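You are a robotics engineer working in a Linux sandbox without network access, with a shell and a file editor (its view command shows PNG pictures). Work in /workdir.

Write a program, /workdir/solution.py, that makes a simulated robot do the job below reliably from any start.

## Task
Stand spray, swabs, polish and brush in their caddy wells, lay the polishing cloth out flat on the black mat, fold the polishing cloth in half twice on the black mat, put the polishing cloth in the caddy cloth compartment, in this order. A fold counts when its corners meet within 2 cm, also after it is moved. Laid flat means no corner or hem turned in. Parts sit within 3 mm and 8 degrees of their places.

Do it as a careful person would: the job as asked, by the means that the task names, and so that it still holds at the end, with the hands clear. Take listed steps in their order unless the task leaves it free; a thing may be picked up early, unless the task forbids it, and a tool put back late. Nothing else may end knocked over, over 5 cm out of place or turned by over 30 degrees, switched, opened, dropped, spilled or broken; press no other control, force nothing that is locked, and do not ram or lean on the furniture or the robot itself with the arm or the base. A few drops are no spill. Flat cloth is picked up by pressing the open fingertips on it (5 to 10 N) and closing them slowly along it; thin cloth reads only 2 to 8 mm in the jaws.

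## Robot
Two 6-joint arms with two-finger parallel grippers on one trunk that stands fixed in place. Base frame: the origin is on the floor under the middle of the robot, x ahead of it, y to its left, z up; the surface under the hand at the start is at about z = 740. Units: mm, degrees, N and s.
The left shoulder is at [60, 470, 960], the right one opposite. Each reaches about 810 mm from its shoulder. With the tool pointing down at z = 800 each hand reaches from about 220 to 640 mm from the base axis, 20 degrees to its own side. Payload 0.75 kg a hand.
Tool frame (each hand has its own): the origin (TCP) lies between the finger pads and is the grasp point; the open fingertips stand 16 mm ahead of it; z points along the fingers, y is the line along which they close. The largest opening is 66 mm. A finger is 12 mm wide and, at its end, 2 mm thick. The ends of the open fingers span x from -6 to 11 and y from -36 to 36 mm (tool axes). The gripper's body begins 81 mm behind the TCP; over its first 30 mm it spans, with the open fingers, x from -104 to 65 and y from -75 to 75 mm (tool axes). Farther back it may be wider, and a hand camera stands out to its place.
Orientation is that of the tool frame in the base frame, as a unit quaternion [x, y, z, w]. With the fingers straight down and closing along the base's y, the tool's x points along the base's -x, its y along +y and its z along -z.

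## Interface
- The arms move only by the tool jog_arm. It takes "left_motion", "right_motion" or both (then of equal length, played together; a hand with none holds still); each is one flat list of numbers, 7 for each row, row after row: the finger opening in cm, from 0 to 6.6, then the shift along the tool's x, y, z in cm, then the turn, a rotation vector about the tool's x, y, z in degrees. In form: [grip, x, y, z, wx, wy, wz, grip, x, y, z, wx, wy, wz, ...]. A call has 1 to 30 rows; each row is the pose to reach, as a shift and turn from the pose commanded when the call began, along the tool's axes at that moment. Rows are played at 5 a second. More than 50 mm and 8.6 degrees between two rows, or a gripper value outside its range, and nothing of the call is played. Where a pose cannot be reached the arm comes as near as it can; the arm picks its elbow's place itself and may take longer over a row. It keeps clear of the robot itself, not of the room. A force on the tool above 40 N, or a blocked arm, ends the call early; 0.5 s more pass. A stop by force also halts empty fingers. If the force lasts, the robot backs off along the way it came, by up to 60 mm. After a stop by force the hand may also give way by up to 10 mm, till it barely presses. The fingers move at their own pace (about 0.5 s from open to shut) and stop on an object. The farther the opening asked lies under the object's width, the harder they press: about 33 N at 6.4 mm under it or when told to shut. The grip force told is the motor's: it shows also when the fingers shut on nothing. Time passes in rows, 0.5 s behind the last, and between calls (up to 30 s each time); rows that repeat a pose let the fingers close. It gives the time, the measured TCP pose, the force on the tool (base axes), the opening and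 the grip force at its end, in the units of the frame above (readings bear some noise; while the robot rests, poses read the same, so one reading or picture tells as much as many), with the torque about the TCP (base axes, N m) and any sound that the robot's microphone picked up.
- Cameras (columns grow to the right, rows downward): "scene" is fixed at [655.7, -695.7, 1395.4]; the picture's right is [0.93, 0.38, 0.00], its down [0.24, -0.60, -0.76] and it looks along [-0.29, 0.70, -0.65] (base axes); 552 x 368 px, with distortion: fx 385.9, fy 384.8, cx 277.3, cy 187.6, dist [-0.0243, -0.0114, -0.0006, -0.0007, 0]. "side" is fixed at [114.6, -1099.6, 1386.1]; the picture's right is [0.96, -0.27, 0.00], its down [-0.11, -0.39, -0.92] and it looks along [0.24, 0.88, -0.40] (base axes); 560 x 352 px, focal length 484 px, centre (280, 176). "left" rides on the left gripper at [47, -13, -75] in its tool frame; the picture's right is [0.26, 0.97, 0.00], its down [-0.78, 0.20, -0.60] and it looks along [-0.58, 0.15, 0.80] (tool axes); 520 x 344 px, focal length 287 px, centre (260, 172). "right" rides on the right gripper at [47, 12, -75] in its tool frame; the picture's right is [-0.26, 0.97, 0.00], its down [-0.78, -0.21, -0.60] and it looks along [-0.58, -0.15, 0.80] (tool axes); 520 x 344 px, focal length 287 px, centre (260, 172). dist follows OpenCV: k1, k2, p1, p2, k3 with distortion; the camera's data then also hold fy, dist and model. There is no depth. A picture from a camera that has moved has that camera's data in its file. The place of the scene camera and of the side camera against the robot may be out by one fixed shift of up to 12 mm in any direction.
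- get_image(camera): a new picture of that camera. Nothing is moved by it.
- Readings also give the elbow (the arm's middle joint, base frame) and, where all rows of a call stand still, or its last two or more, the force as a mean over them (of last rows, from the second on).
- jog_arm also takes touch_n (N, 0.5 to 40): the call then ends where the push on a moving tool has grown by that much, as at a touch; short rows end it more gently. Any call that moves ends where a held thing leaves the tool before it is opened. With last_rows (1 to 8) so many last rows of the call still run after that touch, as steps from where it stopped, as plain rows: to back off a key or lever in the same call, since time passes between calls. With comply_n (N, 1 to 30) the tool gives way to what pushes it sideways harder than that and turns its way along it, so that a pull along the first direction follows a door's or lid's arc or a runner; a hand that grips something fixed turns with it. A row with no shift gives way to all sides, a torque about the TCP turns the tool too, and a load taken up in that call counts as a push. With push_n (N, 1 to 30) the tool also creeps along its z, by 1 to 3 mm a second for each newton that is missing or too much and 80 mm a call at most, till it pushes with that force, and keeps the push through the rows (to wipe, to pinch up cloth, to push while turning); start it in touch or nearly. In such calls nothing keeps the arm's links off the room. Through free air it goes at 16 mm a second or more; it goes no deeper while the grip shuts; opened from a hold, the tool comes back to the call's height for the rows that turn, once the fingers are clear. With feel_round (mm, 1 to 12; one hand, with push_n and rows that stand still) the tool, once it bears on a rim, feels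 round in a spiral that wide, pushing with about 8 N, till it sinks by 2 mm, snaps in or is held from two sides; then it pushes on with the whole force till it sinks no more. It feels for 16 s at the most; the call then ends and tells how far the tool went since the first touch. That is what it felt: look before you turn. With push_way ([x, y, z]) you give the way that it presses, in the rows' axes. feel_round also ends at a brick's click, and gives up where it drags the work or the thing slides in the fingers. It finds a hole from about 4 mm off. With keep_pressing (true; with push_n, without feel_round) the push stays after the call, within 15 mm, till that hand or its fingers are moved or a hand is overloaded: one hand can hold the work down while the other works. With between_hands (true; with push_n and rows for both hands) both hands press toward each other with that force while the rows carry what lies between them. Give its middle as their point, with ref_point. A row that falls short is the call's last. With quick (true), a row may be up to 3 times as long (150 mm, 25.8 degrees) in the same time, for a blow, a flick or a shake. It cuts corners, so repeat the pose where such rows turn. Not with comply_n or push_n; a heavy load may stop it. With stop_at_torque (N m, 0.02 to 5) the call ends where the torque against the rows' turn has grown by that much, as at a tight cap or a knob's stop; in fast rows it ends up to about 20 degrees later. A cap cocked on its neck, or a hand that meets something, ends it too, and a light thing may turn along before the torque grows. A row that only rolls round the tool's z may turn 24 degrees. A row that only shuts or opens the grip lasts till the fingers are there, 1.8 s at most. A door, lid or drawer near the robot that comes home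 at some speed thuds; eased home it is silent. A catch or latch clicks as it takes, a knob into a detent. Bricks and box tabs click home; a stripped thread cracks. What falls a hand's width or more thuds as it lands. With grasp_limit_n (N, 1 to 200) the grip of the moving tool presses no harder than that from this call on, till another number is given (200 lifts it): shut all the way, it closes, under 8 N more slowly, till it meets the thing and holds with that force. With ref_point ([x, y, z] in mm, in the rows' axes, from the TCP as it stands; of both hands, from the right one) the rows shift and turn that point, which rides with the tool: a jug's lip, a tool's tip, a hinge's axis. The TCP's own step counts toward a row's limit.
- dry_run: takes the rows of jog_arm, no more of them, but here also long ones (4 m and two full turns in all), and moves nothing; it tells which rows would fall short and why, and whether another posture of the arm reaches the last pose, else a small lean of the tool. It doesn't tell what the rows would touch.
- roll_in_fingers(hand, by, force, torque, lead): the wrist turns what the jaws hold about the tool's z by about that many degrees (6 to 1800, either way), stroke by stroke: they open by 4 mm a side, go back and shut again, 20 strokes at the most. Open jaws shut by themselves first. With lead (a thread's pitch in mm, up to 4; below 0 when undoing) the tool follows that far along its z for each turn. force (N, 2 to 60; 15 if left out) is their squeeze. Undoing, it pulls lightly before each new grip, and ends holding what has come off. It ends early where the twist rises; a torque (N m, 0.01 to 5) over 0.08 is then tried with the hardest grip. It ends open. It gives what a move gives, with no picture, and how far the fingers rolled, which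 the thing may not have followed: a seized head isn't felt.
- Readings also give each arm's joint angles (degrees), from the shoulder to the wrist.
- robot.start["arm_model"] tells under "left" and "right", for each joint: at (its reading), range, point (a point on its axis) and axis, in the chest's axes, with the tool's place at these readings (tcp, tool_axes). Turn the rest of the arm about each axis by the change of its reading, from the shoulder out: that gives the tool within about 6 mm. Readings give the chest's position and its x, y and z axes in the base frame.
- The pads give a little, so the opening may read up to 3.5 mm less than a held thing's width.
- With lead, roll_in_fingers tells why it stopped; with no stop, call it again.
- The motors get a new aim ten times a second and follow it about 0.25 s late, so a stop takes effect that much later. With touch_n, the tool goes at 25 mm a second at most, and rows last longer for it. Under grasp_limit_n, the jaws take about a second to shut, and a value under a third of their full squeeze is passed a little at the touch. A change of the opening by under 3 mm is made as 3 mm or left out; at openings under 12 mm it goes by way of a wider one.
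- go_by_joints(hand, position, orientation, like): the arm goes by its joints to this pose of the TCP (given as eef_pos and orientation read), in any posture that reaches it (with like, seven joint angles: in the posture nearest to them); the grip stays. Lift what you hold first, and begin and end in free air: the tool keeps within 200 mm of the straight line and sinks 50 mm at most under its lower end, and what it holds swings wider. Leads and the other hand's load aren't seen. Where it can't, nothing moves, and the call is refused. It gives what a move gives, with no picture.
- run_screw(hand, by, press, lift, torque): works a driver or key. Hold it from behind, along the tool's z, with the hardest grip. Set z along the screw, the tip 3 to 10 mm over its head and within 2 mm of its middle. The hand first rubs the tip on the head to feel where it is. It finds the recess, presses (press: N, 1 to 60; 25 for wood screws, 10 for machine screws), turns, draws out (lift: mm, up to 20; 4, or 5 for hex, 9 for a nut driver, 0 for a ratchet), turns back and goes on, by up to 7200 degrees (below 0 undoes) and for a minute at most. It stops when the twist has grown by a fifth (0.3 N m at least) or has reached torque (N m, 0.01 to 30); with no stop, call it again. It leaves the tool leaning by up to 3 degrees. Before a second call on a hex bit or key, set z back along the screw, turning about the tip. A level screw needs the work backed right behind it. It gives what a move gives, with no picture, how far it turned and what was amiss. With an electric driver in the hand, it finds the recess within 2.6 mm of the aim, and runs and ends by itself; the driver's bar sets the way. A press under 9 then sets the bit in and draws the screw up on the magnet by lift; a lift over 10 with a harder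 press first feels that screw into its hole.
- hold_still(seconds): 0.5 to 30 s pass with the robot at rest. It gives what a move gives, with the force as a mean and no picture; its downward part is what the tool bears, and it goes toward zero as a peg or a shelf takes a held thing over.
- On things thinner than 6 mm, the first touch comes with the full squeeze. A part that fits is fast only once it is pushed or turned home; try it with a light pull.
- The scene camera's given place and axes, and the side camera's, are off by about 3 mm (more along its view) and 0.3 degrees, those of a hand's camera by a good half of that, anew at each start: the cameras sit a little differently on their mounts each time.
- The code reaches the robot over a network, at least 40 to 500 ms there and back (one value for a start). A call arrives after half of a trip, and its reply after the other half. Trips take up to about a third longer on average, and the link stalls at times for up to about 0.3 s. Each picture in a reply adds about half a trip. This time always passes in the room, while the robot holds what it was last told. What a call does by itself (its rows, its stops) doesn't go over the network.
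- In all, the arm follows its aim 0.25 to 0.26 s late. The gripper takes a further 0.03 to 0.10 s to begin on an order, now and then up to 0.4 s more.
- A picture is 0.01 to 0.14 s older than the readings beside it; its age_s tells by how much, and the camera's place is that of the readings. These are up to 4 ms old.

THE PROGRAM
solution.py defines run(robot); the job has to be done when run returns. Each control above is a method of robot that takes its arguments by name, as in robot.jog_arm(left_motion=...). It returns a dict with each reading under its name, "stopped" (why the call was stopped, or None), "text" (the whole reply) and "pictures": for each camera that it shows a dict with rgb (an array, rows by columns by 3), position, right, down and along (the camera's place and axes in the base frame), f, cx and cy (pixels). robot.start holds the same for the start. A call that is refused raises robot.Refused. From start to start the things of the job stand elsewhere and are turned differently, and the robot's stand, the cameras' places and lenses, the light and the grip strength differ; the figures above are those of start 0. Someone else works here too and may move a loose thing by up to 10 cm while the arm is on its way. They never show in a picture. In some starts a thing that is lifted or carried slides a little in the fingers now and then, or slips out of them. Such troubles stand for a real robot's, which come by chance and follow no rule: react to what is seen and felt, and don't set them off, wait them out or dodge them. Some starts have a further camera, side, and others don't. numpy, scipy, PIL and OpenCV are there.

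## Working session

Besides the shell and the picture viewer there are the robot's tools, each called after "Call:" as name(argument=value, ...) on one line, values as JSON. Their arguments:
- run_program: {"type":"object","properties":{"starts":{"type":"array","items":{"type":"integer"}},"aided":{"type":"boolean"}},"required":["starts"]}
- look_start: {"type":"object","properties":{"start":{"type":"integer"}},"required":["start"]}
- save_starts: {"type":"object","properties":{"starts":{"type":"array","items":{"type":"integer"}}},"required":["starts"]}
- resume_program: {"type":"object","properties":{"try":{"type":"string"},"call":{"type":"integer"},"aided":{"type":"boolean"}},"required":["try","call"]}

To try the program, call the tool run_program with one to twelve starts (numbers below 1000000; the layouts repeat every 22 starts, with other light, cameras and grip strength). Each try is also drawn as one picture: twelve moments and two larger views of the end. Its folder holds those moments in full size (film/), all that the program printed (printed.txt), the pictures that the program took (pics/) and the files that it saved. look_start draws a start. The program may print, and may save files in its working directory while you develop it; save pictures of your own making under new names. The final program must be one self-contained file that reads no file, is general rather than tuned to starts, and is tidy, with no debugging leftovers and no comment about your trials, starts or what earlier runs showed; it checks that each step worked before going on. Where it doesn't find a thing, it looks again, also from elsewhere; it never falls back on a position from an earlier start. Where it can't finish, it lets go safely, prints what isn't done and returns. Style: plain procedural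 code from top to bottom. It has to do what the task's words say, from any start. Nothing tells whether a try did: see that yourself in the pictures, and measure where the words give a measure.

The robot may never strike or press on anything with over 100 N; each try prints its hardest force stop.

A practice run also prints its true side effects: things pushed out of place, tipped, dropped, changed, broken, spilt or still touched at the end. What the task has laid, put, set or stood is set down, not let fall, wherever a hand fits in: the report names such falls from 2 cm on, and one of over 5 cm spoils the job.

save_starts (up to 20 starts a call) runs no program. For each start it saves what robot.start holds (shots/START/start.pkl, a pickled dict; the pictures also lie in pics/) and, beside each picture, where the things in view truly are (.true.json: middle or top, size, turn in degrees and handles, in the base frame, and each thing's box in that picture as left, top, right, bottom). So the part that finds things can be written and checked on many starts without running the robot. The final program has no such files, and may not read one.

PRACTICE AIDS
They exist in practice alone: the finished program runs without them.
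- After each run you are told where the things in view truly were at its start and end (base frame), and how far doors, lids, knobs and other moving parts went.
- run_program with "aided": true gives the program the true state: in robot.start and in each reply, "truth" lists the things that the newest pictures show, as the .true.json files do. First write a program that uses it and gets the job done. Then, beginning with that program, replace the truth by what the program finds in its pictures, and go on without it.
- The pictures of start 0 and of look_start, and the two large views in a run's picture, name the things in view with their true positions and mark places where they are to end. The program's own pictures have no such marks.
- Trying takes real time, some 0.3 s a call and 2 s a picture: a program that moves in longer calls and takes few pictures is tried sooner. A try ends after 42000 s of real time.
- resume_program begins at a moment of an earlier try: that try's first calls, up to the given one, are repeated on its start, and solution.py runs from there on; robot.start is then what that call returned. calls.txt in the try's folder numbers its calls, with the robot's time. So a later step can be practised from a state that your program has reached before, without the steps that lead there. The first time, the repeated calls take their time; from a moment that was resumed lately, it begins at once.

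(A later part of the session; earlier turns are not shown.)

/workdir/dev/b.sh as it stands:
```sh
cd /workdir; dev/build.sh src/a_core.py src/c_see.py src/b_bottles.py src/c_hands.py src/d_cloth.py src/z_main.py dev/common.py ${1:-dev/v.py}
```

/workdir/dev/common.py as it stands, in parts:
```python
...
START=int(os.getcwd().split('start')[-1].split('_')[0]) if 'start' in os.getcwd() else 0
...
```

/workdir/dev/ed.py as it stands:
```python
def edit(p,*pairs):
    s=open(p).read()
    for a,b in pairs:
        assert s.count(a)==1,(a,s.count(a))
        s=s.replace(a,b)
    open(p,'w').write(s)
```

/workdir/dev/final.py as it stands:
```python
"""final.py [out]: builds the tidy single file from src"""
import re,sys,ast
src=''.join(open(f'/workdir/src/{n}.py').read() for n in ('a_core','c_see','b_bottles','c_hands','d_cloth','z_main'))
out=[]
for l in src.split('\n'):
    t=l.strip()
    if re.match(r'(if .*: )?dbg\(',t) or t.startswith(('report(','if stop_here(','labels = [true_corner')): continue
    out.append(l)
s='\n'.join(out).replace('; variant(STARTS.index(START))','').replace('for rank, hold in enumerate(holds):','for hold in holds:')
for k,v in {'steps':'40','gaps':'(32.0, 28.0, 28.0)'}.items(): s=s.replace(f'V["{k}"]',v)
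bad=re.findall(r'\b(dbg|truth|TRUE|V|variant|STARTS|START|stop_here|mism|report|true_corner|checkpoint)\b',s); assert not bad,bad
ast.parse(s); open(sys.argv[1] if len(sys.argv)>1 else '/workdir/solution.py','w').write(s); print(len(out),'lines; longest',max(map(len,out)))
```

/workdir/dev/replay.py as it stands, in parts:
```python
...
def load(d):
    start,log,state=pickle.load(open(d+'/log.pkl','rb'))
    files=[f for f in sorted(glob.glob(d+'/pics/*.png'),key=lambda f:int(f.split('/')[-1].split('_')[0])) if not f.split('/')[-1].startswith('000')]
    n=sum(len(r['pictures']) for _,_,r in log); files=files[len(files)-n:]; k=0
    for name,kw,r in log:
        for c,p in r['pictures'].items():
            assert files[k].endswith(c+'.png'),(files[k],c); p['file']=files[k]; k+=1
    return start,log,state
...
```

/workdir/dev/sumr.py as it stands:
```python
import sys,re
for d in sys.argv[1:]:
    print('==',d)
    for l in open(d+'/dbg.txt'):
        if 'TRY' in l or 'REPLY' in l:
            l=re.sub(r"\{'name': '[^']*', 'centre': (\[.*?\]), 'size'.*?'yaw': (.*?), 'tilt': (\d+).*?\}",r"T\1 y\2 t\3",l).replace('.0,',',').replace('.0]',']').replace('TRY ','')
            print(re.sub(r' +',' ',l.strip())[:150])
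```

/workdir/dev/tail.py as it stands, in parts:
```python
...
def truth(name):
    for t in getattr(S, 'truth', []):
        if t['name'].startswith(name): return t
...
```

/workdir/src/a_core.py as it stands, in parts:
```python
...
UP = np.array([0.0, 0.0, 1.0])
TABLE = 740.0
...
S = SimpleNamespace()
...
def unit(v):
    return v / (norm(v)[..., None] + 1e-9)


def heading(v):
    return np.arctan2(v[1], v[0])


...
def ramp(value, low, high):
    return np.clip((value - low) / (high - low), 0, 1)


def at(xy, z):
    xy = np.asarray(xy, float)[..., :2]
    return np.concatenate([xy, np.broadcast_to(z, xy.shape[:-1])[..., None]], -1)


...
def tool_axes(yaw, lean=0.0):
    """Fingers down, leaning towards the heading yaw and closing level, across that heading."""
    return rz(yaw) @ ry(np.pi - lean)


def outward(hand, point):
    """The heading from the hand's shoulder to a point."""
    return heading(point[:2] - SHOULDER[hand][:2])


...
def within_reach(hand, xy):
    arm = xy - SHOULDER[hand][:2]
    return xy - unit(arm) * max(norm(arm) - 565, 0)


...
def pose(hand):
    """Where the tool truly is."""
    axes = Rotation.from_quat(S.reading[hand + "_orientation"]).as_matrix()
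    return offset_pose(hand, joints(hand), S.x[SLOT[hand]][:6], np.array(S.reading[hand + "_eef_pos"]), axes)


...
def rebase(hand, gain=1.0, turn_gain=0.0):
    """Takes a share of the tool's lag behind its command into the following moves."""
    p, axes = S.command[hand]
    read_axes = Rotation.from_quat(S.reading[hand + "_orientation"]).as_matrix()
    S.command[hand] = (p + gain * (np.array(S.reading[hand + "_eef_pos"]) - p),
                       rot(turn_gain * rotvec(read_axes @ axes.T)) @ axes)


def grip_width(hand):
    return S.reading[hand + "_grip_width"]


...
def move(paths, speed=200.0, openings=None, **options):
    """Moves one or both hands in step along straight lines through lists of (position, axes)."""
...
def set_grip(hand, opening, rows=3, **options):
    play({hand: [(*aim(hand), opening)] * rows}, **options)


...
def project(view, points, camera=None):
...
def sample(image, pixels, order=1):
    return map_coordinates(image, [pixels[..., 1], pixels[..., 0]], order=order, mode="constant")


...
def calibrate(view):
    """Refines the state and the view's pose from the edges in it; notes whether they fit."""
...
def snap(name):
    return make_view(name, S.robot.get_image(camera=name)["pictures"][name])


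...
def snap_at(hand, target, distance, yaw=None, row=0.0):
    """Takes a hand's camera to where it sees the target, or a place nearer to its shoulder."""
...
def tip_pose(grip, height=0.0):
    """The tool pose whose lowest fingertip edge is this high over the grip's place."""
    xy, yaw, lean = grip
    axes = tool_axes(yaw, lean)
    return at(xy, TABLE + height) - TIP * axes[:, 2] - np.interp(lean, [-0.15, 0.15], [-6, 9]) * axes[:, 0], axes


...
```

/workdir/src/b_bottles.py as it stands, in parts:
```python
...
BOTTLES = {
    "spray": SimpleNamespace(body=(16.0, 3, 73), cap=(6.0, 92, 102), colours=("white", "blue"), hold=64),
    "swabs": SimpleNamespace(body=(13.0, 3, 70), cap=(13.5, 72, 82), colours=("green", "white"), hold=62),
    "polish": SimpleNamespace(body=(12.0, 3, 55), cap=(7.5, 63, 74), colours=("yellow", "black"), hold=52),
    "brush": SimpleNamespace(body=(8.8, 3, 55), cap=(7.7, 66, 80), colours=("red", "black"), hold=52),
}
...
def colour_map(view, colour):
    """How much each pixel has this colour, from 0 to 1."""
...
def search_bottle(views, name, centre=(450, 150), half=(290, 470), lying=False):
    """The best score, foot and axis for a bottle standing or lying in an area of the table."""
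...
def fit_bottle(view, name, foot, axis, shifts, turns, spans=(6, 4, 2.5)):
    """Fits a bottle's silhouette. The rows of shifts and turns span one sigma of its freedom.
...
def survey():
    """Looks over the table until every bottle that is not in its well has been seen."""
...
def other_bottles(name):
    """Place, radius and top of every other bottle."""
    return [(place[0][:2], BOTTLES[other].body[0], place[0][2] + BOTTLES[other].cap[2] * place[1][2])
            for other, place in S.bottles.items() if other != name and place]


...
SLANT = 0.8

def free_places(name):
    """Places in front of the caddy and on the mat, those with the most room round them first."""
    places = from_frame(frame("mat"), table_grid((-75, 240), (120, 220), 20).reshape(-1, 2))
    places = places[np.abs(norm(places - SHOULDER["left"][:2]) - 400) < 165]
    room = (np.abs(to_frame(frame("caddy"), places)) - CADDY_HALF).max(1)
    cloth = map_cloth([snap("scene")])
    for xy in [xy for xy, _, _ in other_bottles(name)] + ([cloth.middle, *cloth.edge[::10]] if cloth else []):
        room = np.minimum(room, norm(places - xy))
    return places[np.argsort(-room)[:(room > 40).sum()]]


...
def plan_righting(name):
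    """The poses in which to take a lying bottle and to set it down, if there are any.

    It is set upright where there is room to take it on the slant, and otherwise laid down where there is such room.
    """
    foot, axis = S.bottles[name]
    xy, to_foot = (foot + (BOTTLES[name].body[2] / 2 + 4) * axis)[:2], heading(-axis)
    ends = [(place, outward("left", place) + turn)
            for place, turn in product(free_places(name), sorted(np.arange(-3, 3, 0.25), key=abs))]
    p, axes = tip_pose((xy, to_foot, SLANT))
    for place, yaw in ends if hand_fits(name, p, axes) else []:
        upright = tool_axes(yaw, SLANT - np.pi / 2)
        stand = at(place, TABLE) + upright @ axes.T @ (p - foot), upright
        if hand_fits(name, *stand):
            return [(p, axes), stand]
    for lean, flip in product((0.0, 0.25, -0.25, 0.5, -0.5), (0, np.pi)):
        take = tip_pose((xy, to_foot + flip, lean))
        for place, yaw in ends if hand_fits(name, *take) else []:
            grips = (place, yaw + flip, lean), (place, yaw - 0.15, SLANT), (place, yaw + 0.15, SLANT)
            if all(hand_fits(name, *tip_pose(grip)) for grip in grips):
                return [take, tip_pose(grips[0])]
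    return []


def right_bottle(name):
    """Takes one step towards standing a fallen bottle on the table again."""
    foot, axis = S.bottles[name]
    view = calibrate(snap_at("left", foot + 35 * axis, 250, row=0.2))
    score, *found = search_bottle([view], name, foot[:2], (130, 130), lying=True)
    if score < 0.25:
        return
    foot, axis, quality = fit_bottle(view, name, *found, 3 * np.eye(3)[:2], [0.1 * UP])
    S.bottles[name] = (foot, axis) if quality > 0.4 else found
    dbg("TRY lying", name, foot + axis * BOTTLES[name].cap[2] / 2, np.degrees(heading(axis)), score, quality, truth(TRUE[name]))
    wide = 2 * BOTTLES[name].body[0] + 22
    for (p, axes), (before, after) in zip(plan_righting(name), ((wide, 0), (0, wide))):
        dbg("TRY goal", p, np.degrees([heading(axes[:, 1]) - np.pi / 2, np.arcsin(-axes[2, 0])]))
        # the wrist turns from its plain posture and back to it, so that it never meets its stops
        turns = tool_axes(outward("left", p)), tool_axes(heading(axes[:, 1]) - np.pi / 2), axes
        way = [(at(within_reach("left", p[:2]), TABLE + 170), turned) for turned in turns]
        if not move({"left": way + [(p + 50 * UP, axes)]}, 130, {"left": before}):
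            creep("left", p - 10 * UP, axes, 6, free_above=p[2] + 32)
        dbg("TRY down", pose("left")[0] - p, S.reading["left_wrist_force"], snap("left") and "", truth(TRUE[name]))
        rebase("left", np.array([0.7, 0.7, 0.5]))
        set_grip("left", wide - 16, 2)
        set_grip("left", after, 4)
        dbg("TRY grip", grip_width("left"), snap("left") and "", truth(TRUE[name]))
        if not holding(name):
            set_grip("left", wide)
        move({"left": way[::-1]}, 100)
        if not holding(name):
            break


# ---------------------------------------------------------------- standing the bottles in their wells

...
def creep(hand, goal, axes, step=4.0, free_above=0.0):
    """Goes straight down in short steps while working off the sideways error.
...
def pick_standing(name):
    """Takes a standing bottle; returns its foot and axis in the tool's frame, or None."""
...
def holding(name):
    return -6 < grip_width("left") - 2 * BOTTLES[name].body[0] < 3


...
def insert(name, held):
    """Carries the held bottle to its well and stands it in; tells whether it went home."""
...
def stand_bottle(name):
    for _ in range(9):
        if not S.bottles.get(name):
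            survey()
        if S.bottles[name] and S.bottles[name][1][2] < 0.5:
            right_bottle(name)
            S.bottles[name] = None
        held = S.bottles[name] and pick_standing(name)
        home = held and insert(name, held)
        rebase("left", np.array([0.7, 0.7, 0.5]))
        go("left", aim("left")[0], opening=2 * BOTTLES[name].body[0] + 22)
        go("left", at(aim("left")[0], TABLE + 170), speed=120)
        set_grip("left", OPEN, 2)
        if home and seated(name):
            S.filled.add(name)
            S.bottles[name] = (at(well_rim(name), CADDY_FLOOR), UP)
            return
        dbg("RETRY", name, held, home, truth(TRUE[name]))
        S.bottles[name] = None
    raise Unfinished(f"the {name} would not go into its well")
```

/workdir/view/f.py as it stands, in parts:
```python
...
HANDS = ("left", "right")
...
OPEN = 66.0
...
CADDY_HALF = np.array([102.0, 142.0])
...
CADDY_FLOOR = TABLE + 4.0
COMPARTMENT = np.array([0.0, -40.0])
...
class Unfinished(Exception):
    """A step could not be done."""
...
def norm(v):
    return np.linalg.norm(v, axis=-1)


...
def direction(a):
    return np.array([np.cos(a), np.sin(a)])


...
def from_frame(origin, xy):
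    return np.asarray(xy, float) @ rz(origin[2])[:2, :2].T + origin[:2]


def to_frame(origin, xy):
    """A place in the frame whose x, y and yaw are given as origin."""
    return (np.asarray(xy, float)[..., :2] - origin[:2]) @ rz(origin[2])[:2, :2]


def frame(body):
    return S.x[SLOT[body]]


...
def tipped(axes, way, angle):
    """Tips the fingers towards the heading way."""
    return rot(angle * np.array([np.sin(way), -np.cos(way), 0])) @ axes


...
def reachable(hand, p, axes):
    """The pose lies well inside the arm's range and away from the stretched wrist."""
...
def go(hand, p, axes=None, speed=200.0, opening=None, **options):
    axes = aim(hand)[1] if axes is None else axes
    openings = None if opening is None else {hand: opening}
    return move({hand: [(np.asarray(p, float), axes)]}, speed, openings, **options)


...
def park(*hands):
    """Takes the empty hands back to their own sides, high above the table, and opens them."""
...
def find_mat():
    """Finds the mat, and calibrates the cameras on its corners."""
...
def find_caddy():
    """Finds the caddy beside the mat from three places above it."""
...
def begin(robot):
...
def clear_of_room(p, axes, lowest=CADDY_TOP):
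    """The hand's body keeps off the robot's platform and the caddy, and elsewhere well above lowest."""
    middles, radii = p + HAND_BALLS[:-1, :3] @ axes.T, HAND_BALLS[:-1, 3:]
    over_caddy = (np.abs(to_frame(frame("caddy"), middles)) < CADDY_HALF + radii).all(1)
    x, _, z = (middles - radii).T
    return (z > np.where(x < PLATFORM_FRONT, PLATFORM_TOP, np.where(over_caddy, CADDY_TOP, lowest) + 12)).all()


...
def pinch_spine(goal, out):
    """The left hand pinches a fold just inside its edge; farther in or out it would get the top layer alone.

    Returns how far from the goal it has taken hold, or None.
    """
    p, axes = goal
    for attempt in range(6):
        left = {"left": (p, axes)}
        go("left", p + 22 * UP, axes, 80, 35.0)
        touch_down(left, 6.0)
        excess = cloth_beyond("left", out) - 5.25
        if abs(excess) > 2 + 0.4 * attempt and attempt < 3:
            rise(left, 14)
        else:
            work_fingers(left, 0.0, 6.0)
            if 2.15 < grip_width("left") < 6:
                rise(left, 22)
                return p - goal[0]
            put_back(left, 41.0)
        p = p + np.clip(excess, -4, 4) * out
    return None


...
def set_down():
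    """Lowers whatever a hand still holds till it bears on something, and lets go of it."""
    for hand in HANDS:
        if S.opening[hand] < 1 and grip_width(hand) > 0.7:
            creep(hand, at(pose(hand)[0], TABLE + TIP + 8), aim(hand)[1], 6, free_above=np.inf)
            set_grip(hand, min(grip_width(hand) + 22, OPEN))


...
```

View /workdir/view/x.png

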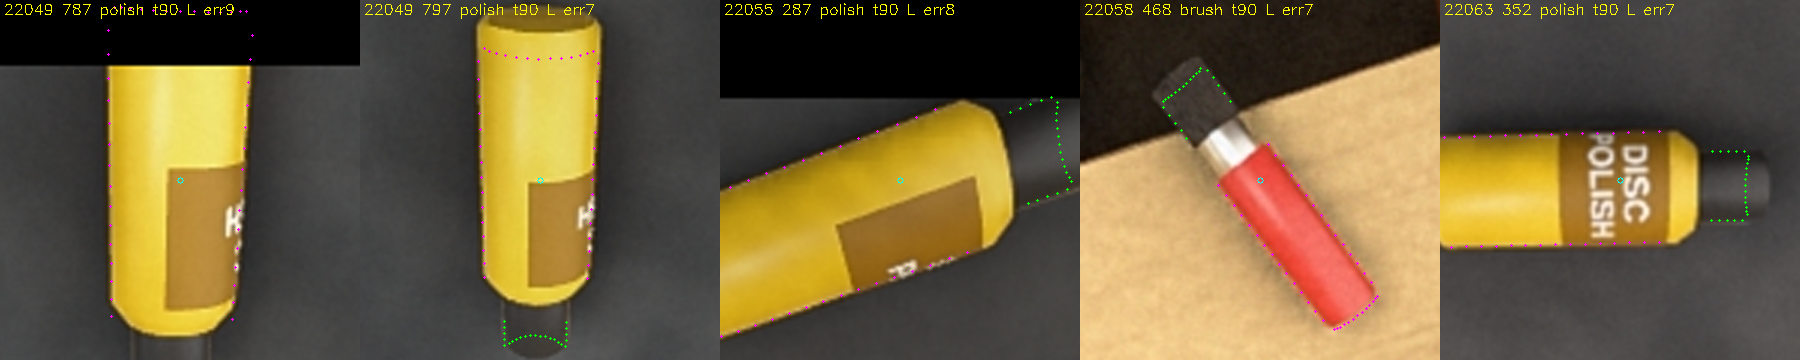

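```bash
cd /workdir && python3 - <<'E'
import sys; sys.path.insert(0,'dev')
from ed import edit
s=open('src/b_bottles.py').read()
old=s[s.index('def right_bottle(name):'):s.index('# ---------------------------------------------------------------- standing the bottles')]
new='''def right_bottle(name):
    """Takes one step towards standing a fallen bottle on the table again."""
    wide = 2 * BOTTLES[name].body[0] + 22
    for (p, axes), (before, after) in zip(plan_righting(name), ((wide, 0), (0, wide))):
        dbg("TRY goal", p, np.degrees([heading(axes[:, 1]) - np.pi / 2, np.arcsin(-axes[2, 0])]))
        # the wrist turns from its plain posture and back to it, so that it never meets its stops
        turns = tool_axes(outward("left", p)), tool_axes(heading(axes[:, 1]) - np.pi / 2), axes
        way = [(at(within_reach("left", p[:2]), TABLE + 170), turned) for turned in turns]
        if not move({"left": way + [(p + 50 * UP, axes)]}, 130, {"left": before}):
            creep("left", p + 18 * UP, axes, 8)
            creep("left", p - 3 * (before == 0) * UP, axes, 3, free_above=p[2] + 7)
        dbg("TRY down", pose("left")[0] - p, S.reading["left_wrist_force"], snap("left") and "", truth(TRUE[name]))
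        rebase("left", np.array([0.7, 0.7, 0.5]))
        set_grip("left", wide - 16, 2)
        set_grip("left", after, 4)
        dbg("TRY grip", grip_width("left"), snap("left") and "", truth(TRUE[name]))
        S.bottles[name] = (at(p, TABLE), UP)
        if not holding(name):
            set_grip("left", wide)
        move({"left": way[::-1]}, 100)
        if not holding(name):
            break


'''
edit('src/b_bottles.py',(old,new),
('''def free_places(name):''','''def flank_contrast(view, line, across):
    """How strong an edge the picture shows at the offset across from each point of a line."""
    pixels = project(view, line[:, None] + across + np.outer(np.arange(-2, 2.1, 0.5), unit(across)))
    strip = gaussian_filter1d(np.array([sample(view.rgb[..., k], pixels) for k in range(3)]), 1.5, axis=1)
    return np.ptp(strip, axis=2).max(0) * (sample(view.free, pixels) > 0.99).all(1)


def slide_along(views, name, foot, axis):
    """Slides and reverses a lying bottle on its line till the flanks of body and cap meet edges in the pictures."""
    bottle, steps = BOTTLES[name], np.arange(-120.0, 200.0)
    line = foot + steps[:, None] * axis
    body = cap = 0
    for view, sign in product(views, (-1, 1)):
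        side = sign * unit(np.cross(axis, view.p - foot))
        coloured = sample(colour_map(view, bottle.colours[1]), project(view, line))
        body += ramp(flank_contrast(view, line, bottle.body[0] * side), 15, 50)
        cap += ramp(flank_contrast(view, line, bottle.cap[0] * side), 3, 20) * coloured

    def score(option):
        heights = option[1] * (steps - option[0])
        return sum(edge @ ramp(np.minimum(heights - low, top - heights), -7, 3)
                   for edge, (_, low, top) in ((body, bottle.body), (cap, bottle.cap)))

    slide, sign = max(product(steps, (-1, 1)), key=score)
    return foot + slide * axis, sign * axis


def inspect_bottle(name):
    """Looks closely, from two sides, at where a bottle was last; returns its foot and axis, or None."""
    middle = S.bottles[name][0] + 35 * S.bottles[name][1]
    views = [calibrate(snap_at("left", middle, 260, outward("left", middle) + turn, 0.2)) for turn in (0.7, -0.4)]
    best = (0.35, None)
    for lying in (False, True):
        score, *found = search_bottle(views, name, middle[:2], (120, 120), lying)
        qualities = []
        for view in 2 * views if score > 0.25 else []:
            found = slide_along(views, name, *found) if lying else found
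            *found, quality = fit_bottle(view, name, *found, 3 * np.eye(3)[:2], [0.1 * UP])
            qualities.append(quality)
        dbg("TRY inspect", name, lying, score, np.array(qualities) * 100, score and found[0] + found[1] * BOTTLES[name].cap[2] / 2, truth(TRUE[name]))
        best = max(best, (sum(qualities[2:]) / 2, found), key=lambda option: option[0])
    return best[1]


def free_places(name):'''),
('p, axes = tip_pose((xy, to_foot, SLANT))','p, axes = tip_pose((xy, to_foot, SLANT), 2)'),
('take = tip_pose((xy, to_foot + flip, lean))','take = tip_pose((xy, to_foot + flip, lean), 2)'),
('return [take, tip_pose(grips[0])]','return [take, tip_pose(grips[0], 2)]'),
('''    for _ in range(9):
        if not S.bottles.get(name):
            survey()
        if S.bottles[name] and S.bottles[name][1][2] < 0.5:
            right_bottle(name)
            S.bottles[name] = None
        held = S.bottles[name] and pick_standing(name)
''','''    for attempt in range(6):
        if not S.bottles.get(name):
            survey()
        if attempt or not stands(name):
            stand_on_table(name)
        held = stands(name) and pick_standing(name)
'''),
('''# ---------------------------------------------------------------- standing the bottles''','''def stands(name):
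    return S.bottles[name] and S.bottles[name][1][2] > 0.5


def stand_on_table(name):
    """Looks whether a bottle has fallen over, and if so rights it."""
    for _ in range(4):
        S.bottles[name] = S.bottles[name] and inspect_bottle(name)
        if not S.bottles[name] or stands(name):
            return
        right_bottle(name)


# ---------------------------------------------------------------- standing the bottles'''))
E
python3 dev/sumr.py runs/061_start22046 runs/061_start22058 | cut -c1-140 | head -70; grep -h '^real' runs/061_*/dbg.txt; wc -l runs/061_*/calls.txt
```

```text
== runs/061_start22046
[51 t68] toppled spray T[364, 131, 756] y84.0 t90
[65 t87] lying spray [362.6 129.1 756. ] -6.13 0.76 0.82 T[364, 131, 756] y84.0 t90
[66 t87] goal [350.7 130.4 756. ] [-186.1 0. ]
[80 t107] down [ 0.4 1.1 -0.2] [-13.4, 15.9, 25.7] T[364, 131, 756] y84.0 t90
[83 t111] grip 27.80 T[364, 132, 756] y84.0 t90
[84 t118] goal [310.2 -28.4 756. ] [-120.5 0. ]
[95 t132] down [ 1. -2.6 -0.3] [4, -5.1, 14.3] T[317, -18, 756] y150.0 t90
[98 t137] grip 53.80 T[320, -19, 756] y150.0 t90
[103 t146] REspray None None T[320, -19, 756] y150.0 t90
[117 t165] lying spray [319. -23.4 756. ] 59.48 0.83 0.83 T[320, -19, 756] y150.0 t90
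[118 t165] goal [316.3 -27.9 757.6] [-120.5 45.8]
[131 t182] down [ 3. -1.7 0.2] [-8.7, 13.5, 16] T[320, -19, 756] y150.0 t90
[134 t186] grip 29.40 T[323, -21, 756] y151.0 t90
[135 t186] REPLY stopped in row 8 (left hand): the held thing left the tool; the commanded pose is now the measured one ['heard: thud']
[138 t193] REspray None None T[318, -22, 756] y154.0 t90
[152 t214] lying spray [317.3 -26.2 756. ] 63.62 0.83 0.80 T[318, -22, 756] y154.0 t90
[153 t214] goal [315. -31. 757.6] [-116.4 45.8]
[167 t232] down [ 3.5 -1.8 0.4] [0.2, 7, 13.8] T[318, -22, 756] y154.0 t90
[170 t236] grip 29.40 T[320, -24, 756] y155.0 t90
[171 t241] goal [312.3 -26.2 785.7] [ 37.1 -44.2]
[183 t257] down [ 2. -3.2 -3.2] [7.9, -7.3, 6.3] T[311, -29, 791] y-86.0 t1
[186 t262] grip 54.40 T[312, -28, 791] y-86.0 t0
[191 t274] REspray None None T[312, -28, 791] y-86.0 t0
[256 t354] toppled swabs T[360, 440, 781] y-162.0 t0
[363 t485] toppled brush T[380, 385, 749] y-67.0 t90
[377 t501] lying brush [368.9 377. 748.8] 22.45 0.83 0.56 T[380, 385, 749] y-67.0 t90
[378 t501] goal [359.6 373.1 756. ] [-157.5 0. ]
[390 t519] REPLY stopped in row 1 (left hand): the force on the tool passed its limit at 47 N (the readings are from after the stop); the co
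[391 t520] down [1.2 0.5 0.5] [-0.7, 0.9, 5.8] T[380, 385, 749] y-67.0 t90
[394 t524] grip 16.60 T[380, 383, 749] y-68.0 t90
[395 t531] goal [310.7 -28.4 756. ] [-120.5 0. ]
[408 t548] down [ 1.2 -3. -0.7] [3.9, -4.5, 14] T[322, -11, 749] y-30.0 t90
[411 t553] grip 39.40 T[322, -11, 749] y-30.0 t90
[416 t563] REbrush None None T[322, -11, 749] y-30.0 t90
[455 t607] REbrush None None T[322, -11, 749] y-30.0 t90
[484 t639] REbrush None None T[322, -11, 749] y-30.0 t90
[534 t696] REbrush None None T[322, -11, 749] y-30.0 t90
[582 t751] REbrush None None T[322, -11, 749] y-30.0 t90
[621 t797] REbrush None None T[322, -11, 749] y-30.0 t90
[679 t867] REbrush None None T[322, -11, 749] y-30.0 t90
[718 t912] REbrush None None T[322, -11, 749] y-30.0 t90
[767 t968] REbrush None None T[322, -11, 749] y-30.0 t90
[767 t968] FAIL the brush would not go into its well
== runs/061_start22058
[53 t58] toppled spray T[402, 39, 756] y70.0 t90
[67 t86] lying spray [407.6 39.9 756. ] 159.50 0.81 0.94 T[402, 39, 756] y70.0 t90
[68 t86] goal [418.9 35.7 756. ] [-20.5 0. ]
[82 t99] down [-0.2 1.4 -0.5] [-14.5, 15.6, 15.7] T[402, 39, 756] y70.0 t90
[85 t102] grip 27.60 T[404, 41, 756] y69.0 t90
[86 t106] goal [296.4 -39.6 756. ] [-122.3 0. ]
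[98 t118] down [ 0.6 -0.1 0.6] [-7.9, 18.7, 17.2] T[299, -28, 756] y-32.0 t90
[101 t123] grip 53.60 T[298, -27, 756] y-32.0 t90
[106 t131] REspray None None T[298, -27, 756] y-32.0 t90
[120 t155] lying spray [302.3 -28.8 756. ] 57.78 0.82 0.80 T[298, -27, 756] y-32.0 t90
[121 t155] goal [299.4 -33.3 757.6] [-122.2 45.8]
[134 t169] down [ 1.1 -0.4 0.4] [-10.8, 18.6, 19.9] T[298, -27, 756] y-32.0 t90
[137 t172] grip 29.40 T[301, -29, 756] y-32.0 t90
[138 t178] goal [298.6 -37.6 785.7] [ 35.3 -44.2]
[149 t190] down [-0.8 -2.1 0.1] [-3.5, 8.5, 12.5] T[292, -40, 791] y161.0 t0
[152 t194] grip 54.50 T[292, -40, 791] y161.0 t0
[157 t205] REspray None None T[292, -40, 791] y161.0 t0
[202 t245] REPLY None ['the left tool went since the first touch: [0.1, -0.4, -0.8]']
[238 t300] toppled swabs T[304, 409, 753] y-78.0 t89
[252 t321] lying swabs [310.9 409.3 753. ] -169.31 0.79 0.80 T[304, 409, 753] y-78.0 t89
[253 t321] goal [314.3 409.9 756. ] [10.7 0. ]
[264 t332] REPLY stopped in row 1 (left hand): the force on the tool passed its limit at 42 N (the readings are from after the stop); the co
[265 t333] down [-1.1 1.1 -0.1] [-3.7, 0.8, 0.3] T[304, 409, 753] y-78.0 t89
[268 t336] grip 23.70 T[304, 411, 753] y-78.0 t90
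[269 t339] goal [296.5 -40.1 756. ] [-122.3 0. ]
real 1475
real 1302
real 1541
real 1435
real 4990
real 1606
real 2694
real 1479
real 4635
real 1662
real 1559
real 1491
   760 runs/061_start22044/calls.txt
   829 runs/061_start22045/calls.txt
   768 runs/061_start22046/calls.txt
   804 runs/061_start22048/calls.txt
  1647 runs/061_start22049/calls.txt
   754 runs/061_start22051/calls.txt
   840 runs/061_start22054/calls.txt
   851 runs/061_start22055/calls.txt
  1598 runs/061_start22057/calls.txt
   953 runs/061_start22058/calls.txt
   864 runs/061_start22060/calls.txt
   850 runs/061_start22063/calls.txt
 11518 total
```

```bash
cd /workdir && python3 - <<'E'
import sys; sys.path.insert(0,'dev')
from ed import edit
edit('src/b_bottles.py',
('at where a bottle was last; returns its foot and axis, or None."""','at where a bottle was last, and notes how it stands or lies."""'),
('    best = (0.35, None)\n','    best = (0.45, (at(middle, TABLE), UP))\n'),
('''key=lambda option: option[0])
    return best[1]


def free_places''','''key=lambda option: option[0])
    S.bottles[name] = best[1]


def free_places'''),
('''        S.bottles[name] = S.bottles[name] and inspect_bottle(name)
        if not S.bottles[name] or stands(name):
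''','''        inspect_bottle(name)
        if stands(name):
'''),
('        if attempt or not stands(name):\n','        if S.bottles[name] and (attempt or not stands(name)):\n'),
('''    p, axes = tip_pose((xy, to_foot, SLANT), 2)''','''    height = 2 + (CADDY_FLOOR - TABLE) * (np.abs(to_frame(frame("caddy"), xy)) < CADDY_HALF).all()
    p, axes = tip_pose((xy, to_foot, SLANT), height)'''),
('to_foot + flip, lean), 2)','to_foot + flip, lean), height)'))
E
cat > dev/v2.py <<'E'
def topple(name,rng,inside):
    if not S.bottles.get(name): survey()
    if not (S.bottles[name] and S.bottles[name][1][2]>.5 and (held:=pick_standing(name))): return True
    p,axes=pose('left'); foot=p+axes@held[0]
    if inside:
        foot=at(from_frame(frame('caddy'),COMPARTMENT),CADDY_FLOOR); go('left',p+130*UP); p=foot-axes@held[0]; go('left',p+130*UP)
    for _ in range(60):
        way=rng.uniform(0,6.3); a=tipped(axes,way+np.pi,0.6); g=foot+12*UP-a@held[0]; end=foot[:2]+60*direction(way)
        if reachable('left',g,a) and clear_of_room(g,a,TABLE) and to_frame(frame('mat'),end)[0]>-170 and all(norm(xy-end)>60 for xy,_,_ in other_bottles(name)) and (inside or (np.abs(to_frame(frame('caddy'),end))>CADDY_HALF+30).any()): break
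    else: g,a=p,axes
    go('left',p+14*UP); go('left',g,a); set_grip('left',2*BOTTLES[name].body[0]+14,6); go('left',at(g,TABLE+170),speed=100); set_grip('left',OPEN)
    snap('scene'); t=truth(TRUE[name]); dbg('TRY toppled',name,t); S.bottles[name]=None
    return not t or t['centre'][2]>700
_snap=snap
def snap(name):
    if len(_LOG)>getattr(S,'until',1e9): raise Unfinished('call budget of the test')
    return _snap(name)
def run(robot):
    begin(robot); rng=np.random.default_rng(START)
    park(*HANDS); find_mat(); find_caddy()
    names=list(BOTTLES); names=names[START%4:]+names[:START%4]
    for k,name in enumerate(names):
        S.until=min(len(_LOG)+290,680)
        try:
            if topple(name,rng,(k+START)%5==0): stand_bottle(name); dbg('TRY DONE',name)
        except Unfinished as e: dbg('TRY FAIL',e); set_down(); park('left')
        if len(_LOG)>480: break
    park(*HANDS)
E
cat dev/common.py | head -30; sh dev/b.sh dev/v2.py; python3 dev/names.py solution.py; python3 dev/final.py view/f.py; cat > dev/t_lie3.py <<'E'
import pickle,glob,numpy as np,sys,time
exec(open('view/f.py').read())
from multiprocessing import Pool
def one(f):
    global snap_at,calibrate
    L=[]
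    items,S.x=pickle.load(open(f,'rb'))
    for d,i,n,a,vs in items:
        if len(vs)>1: continue
        snap_at=lambda *a:vs[0]; calibrate=lambda v:v
        S.bottles={n:(at(a['centre'],TABLE)+[20,10,0],UP)}; inspect_bottle(n); foot,axis=S.bottles[n]
        e=(foot+axis*BOTTLES[n].cap[2]/2-a['centre'])
        if a['tilt']>30 or not stands(n): L.append(f"{n[:3]}{e@axis:+.0f}/{norm(e):.0f}"+'!!!'*(bool(stands(n))==(a['tilt']>30)))
    return f+' '+' '.join(L)
print('\n'.join(Pool(2).map(one,sorted(glob.glob('view/lie_*.pkl')))))
E
OMP_NUM_THREADS=1 OPENBLAS_NUM_THREADS=1 python3 dev/t_lie3.py; tail -3 solution.py | cut -c1-100
```

```text
import os
START=int(os.getcwd().split('start')[-1].split('_')[0]) if 'start' in os.getcwd() else 0
V={}
def mism(way=None):
    snap('scene'); t=truth('polishing')
    if not t: return ''
    c=np.array(t['own_corners']); d=lambda i,j:int(norm(c[i]-c[j]))
    out='D%d,%d,%d,%d,%d,%d top%d'%(d(0,3),d(1,2),d(0,1),d(3,2),d(0,2),d(1,3),t['top_z']-740)
    if way is not None:
        l=np.c_[to_frame(np.r_[c[:,:2].mean(0),way],c),c[:,2]-740]; out+=' '+''.join('(%d,%d,%d)'%tuple(np.round(p)) for p in l)
    return out
def true_corner(p,r=25):
    t=truth('polishing')
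    if not t: return ''
    d=norm(np.array(t['own_corners'])[:,:2]-p); return 'c%d:%d'%(d.argmin(),d.min()) if d.min()<r else ''
def report(history,cloth,box):
    I=lambda v:','.join('%d'%round(x) for x in v); m=mism(box.yaw if cloth.share<0.56 and history[-1:] and history[-1][:4] in('fold','stow','squa') else None); t=truth('polishing')
    dbg('SEE',(history or ['-'])[-1],'s%.2f'%cloth.share,'%dx%d'%(box.depth,box.width),'S'+I(box.sides),'d'+I(box.dents),'h%d'%box.hollow,'o%.2f'%t['lies_open'] if t else '',m,'|',np.degrees(box.yaw),to_frame(frame('mat'),cloth.middle),tcloth())
def local(xy,way,near):
    snap('scene'); t=truth('polishing')
    if not t: return ''
    c=np.array(t['own_corners']); c=c[norm(c[:,:2]-near).argmin()]; return '(%d,%d,%d)'%(*np.round(to_frame(np.r_[xy,way],c)),c[2]-740)
def stop_here(*a): return False
shadows project {'local'}
shadows fit_box {'local'}
undefined run {'variant', 'STARTS'}
unused local stop_here {'a'}
unused ['restore']
2126 lines; longest 120
view/lie_22044.pkl swa-3/3 pol-2/3 pol+2/3 pol-1/2 pol-1/2 bru-2/16 bru+0/2
view/lie_22045.pkl spr-1/2 spr-4/4 pol-3/3 pol-2/2 pol-4/4 pol-4/4 pol-4/4
view/lie_22046.pkl spr-0/2 spr-4/4 spr-4/4 bru-1/3 bru-3/4 bru-3/4 bru-3/4
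view/lie_22048.pkl swa+2/3 pol-6/6 pol+0/4 pol+2/4 pol+2/4
view/lie_22049.pkl spr-6/7 pol+5/5 pol+8/8 pol+5/5
view/lie_22051.pkl spr-5/6 spr+2/3
view/lie_22054.pkl spr-3/6 spr-3/6 spr-3/6
view/lie_22055.pkl spr+3/3 pol-2/5 pol-4/5 pol-5/6 pol-5/6 bru+2/4 bru-5/6
view/lie_22057.pkl spr-5/5 spr-1/3 pol+0/1
view/lie_22058.pkl spr-5/6 spr+1/5 swa-6/6 swa+1/4 bru-6/6 bru+1/4 bru+1/4 bru+1/4
view/lie_22060.pkl swa-2/2 swa-1/1 pol-3/3 pol+0/0 pol+0/0 pol+3/3 bru-3/3 bru-2/2
view/lie_22063.pkl spr+2/3 spr+3/4 spr-6/7 pol+3/3 pol-6/6 pol+25/34!!! pol-6/7
    finally:
        _OUT.append(f'real {_time.time() - t0:.0f}')
        _pickle.dump((robot.start, _LOG, {k: v for k, v in vars(S).items() if k not in ('robot', 'vi
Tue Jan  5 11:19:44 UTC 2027
```

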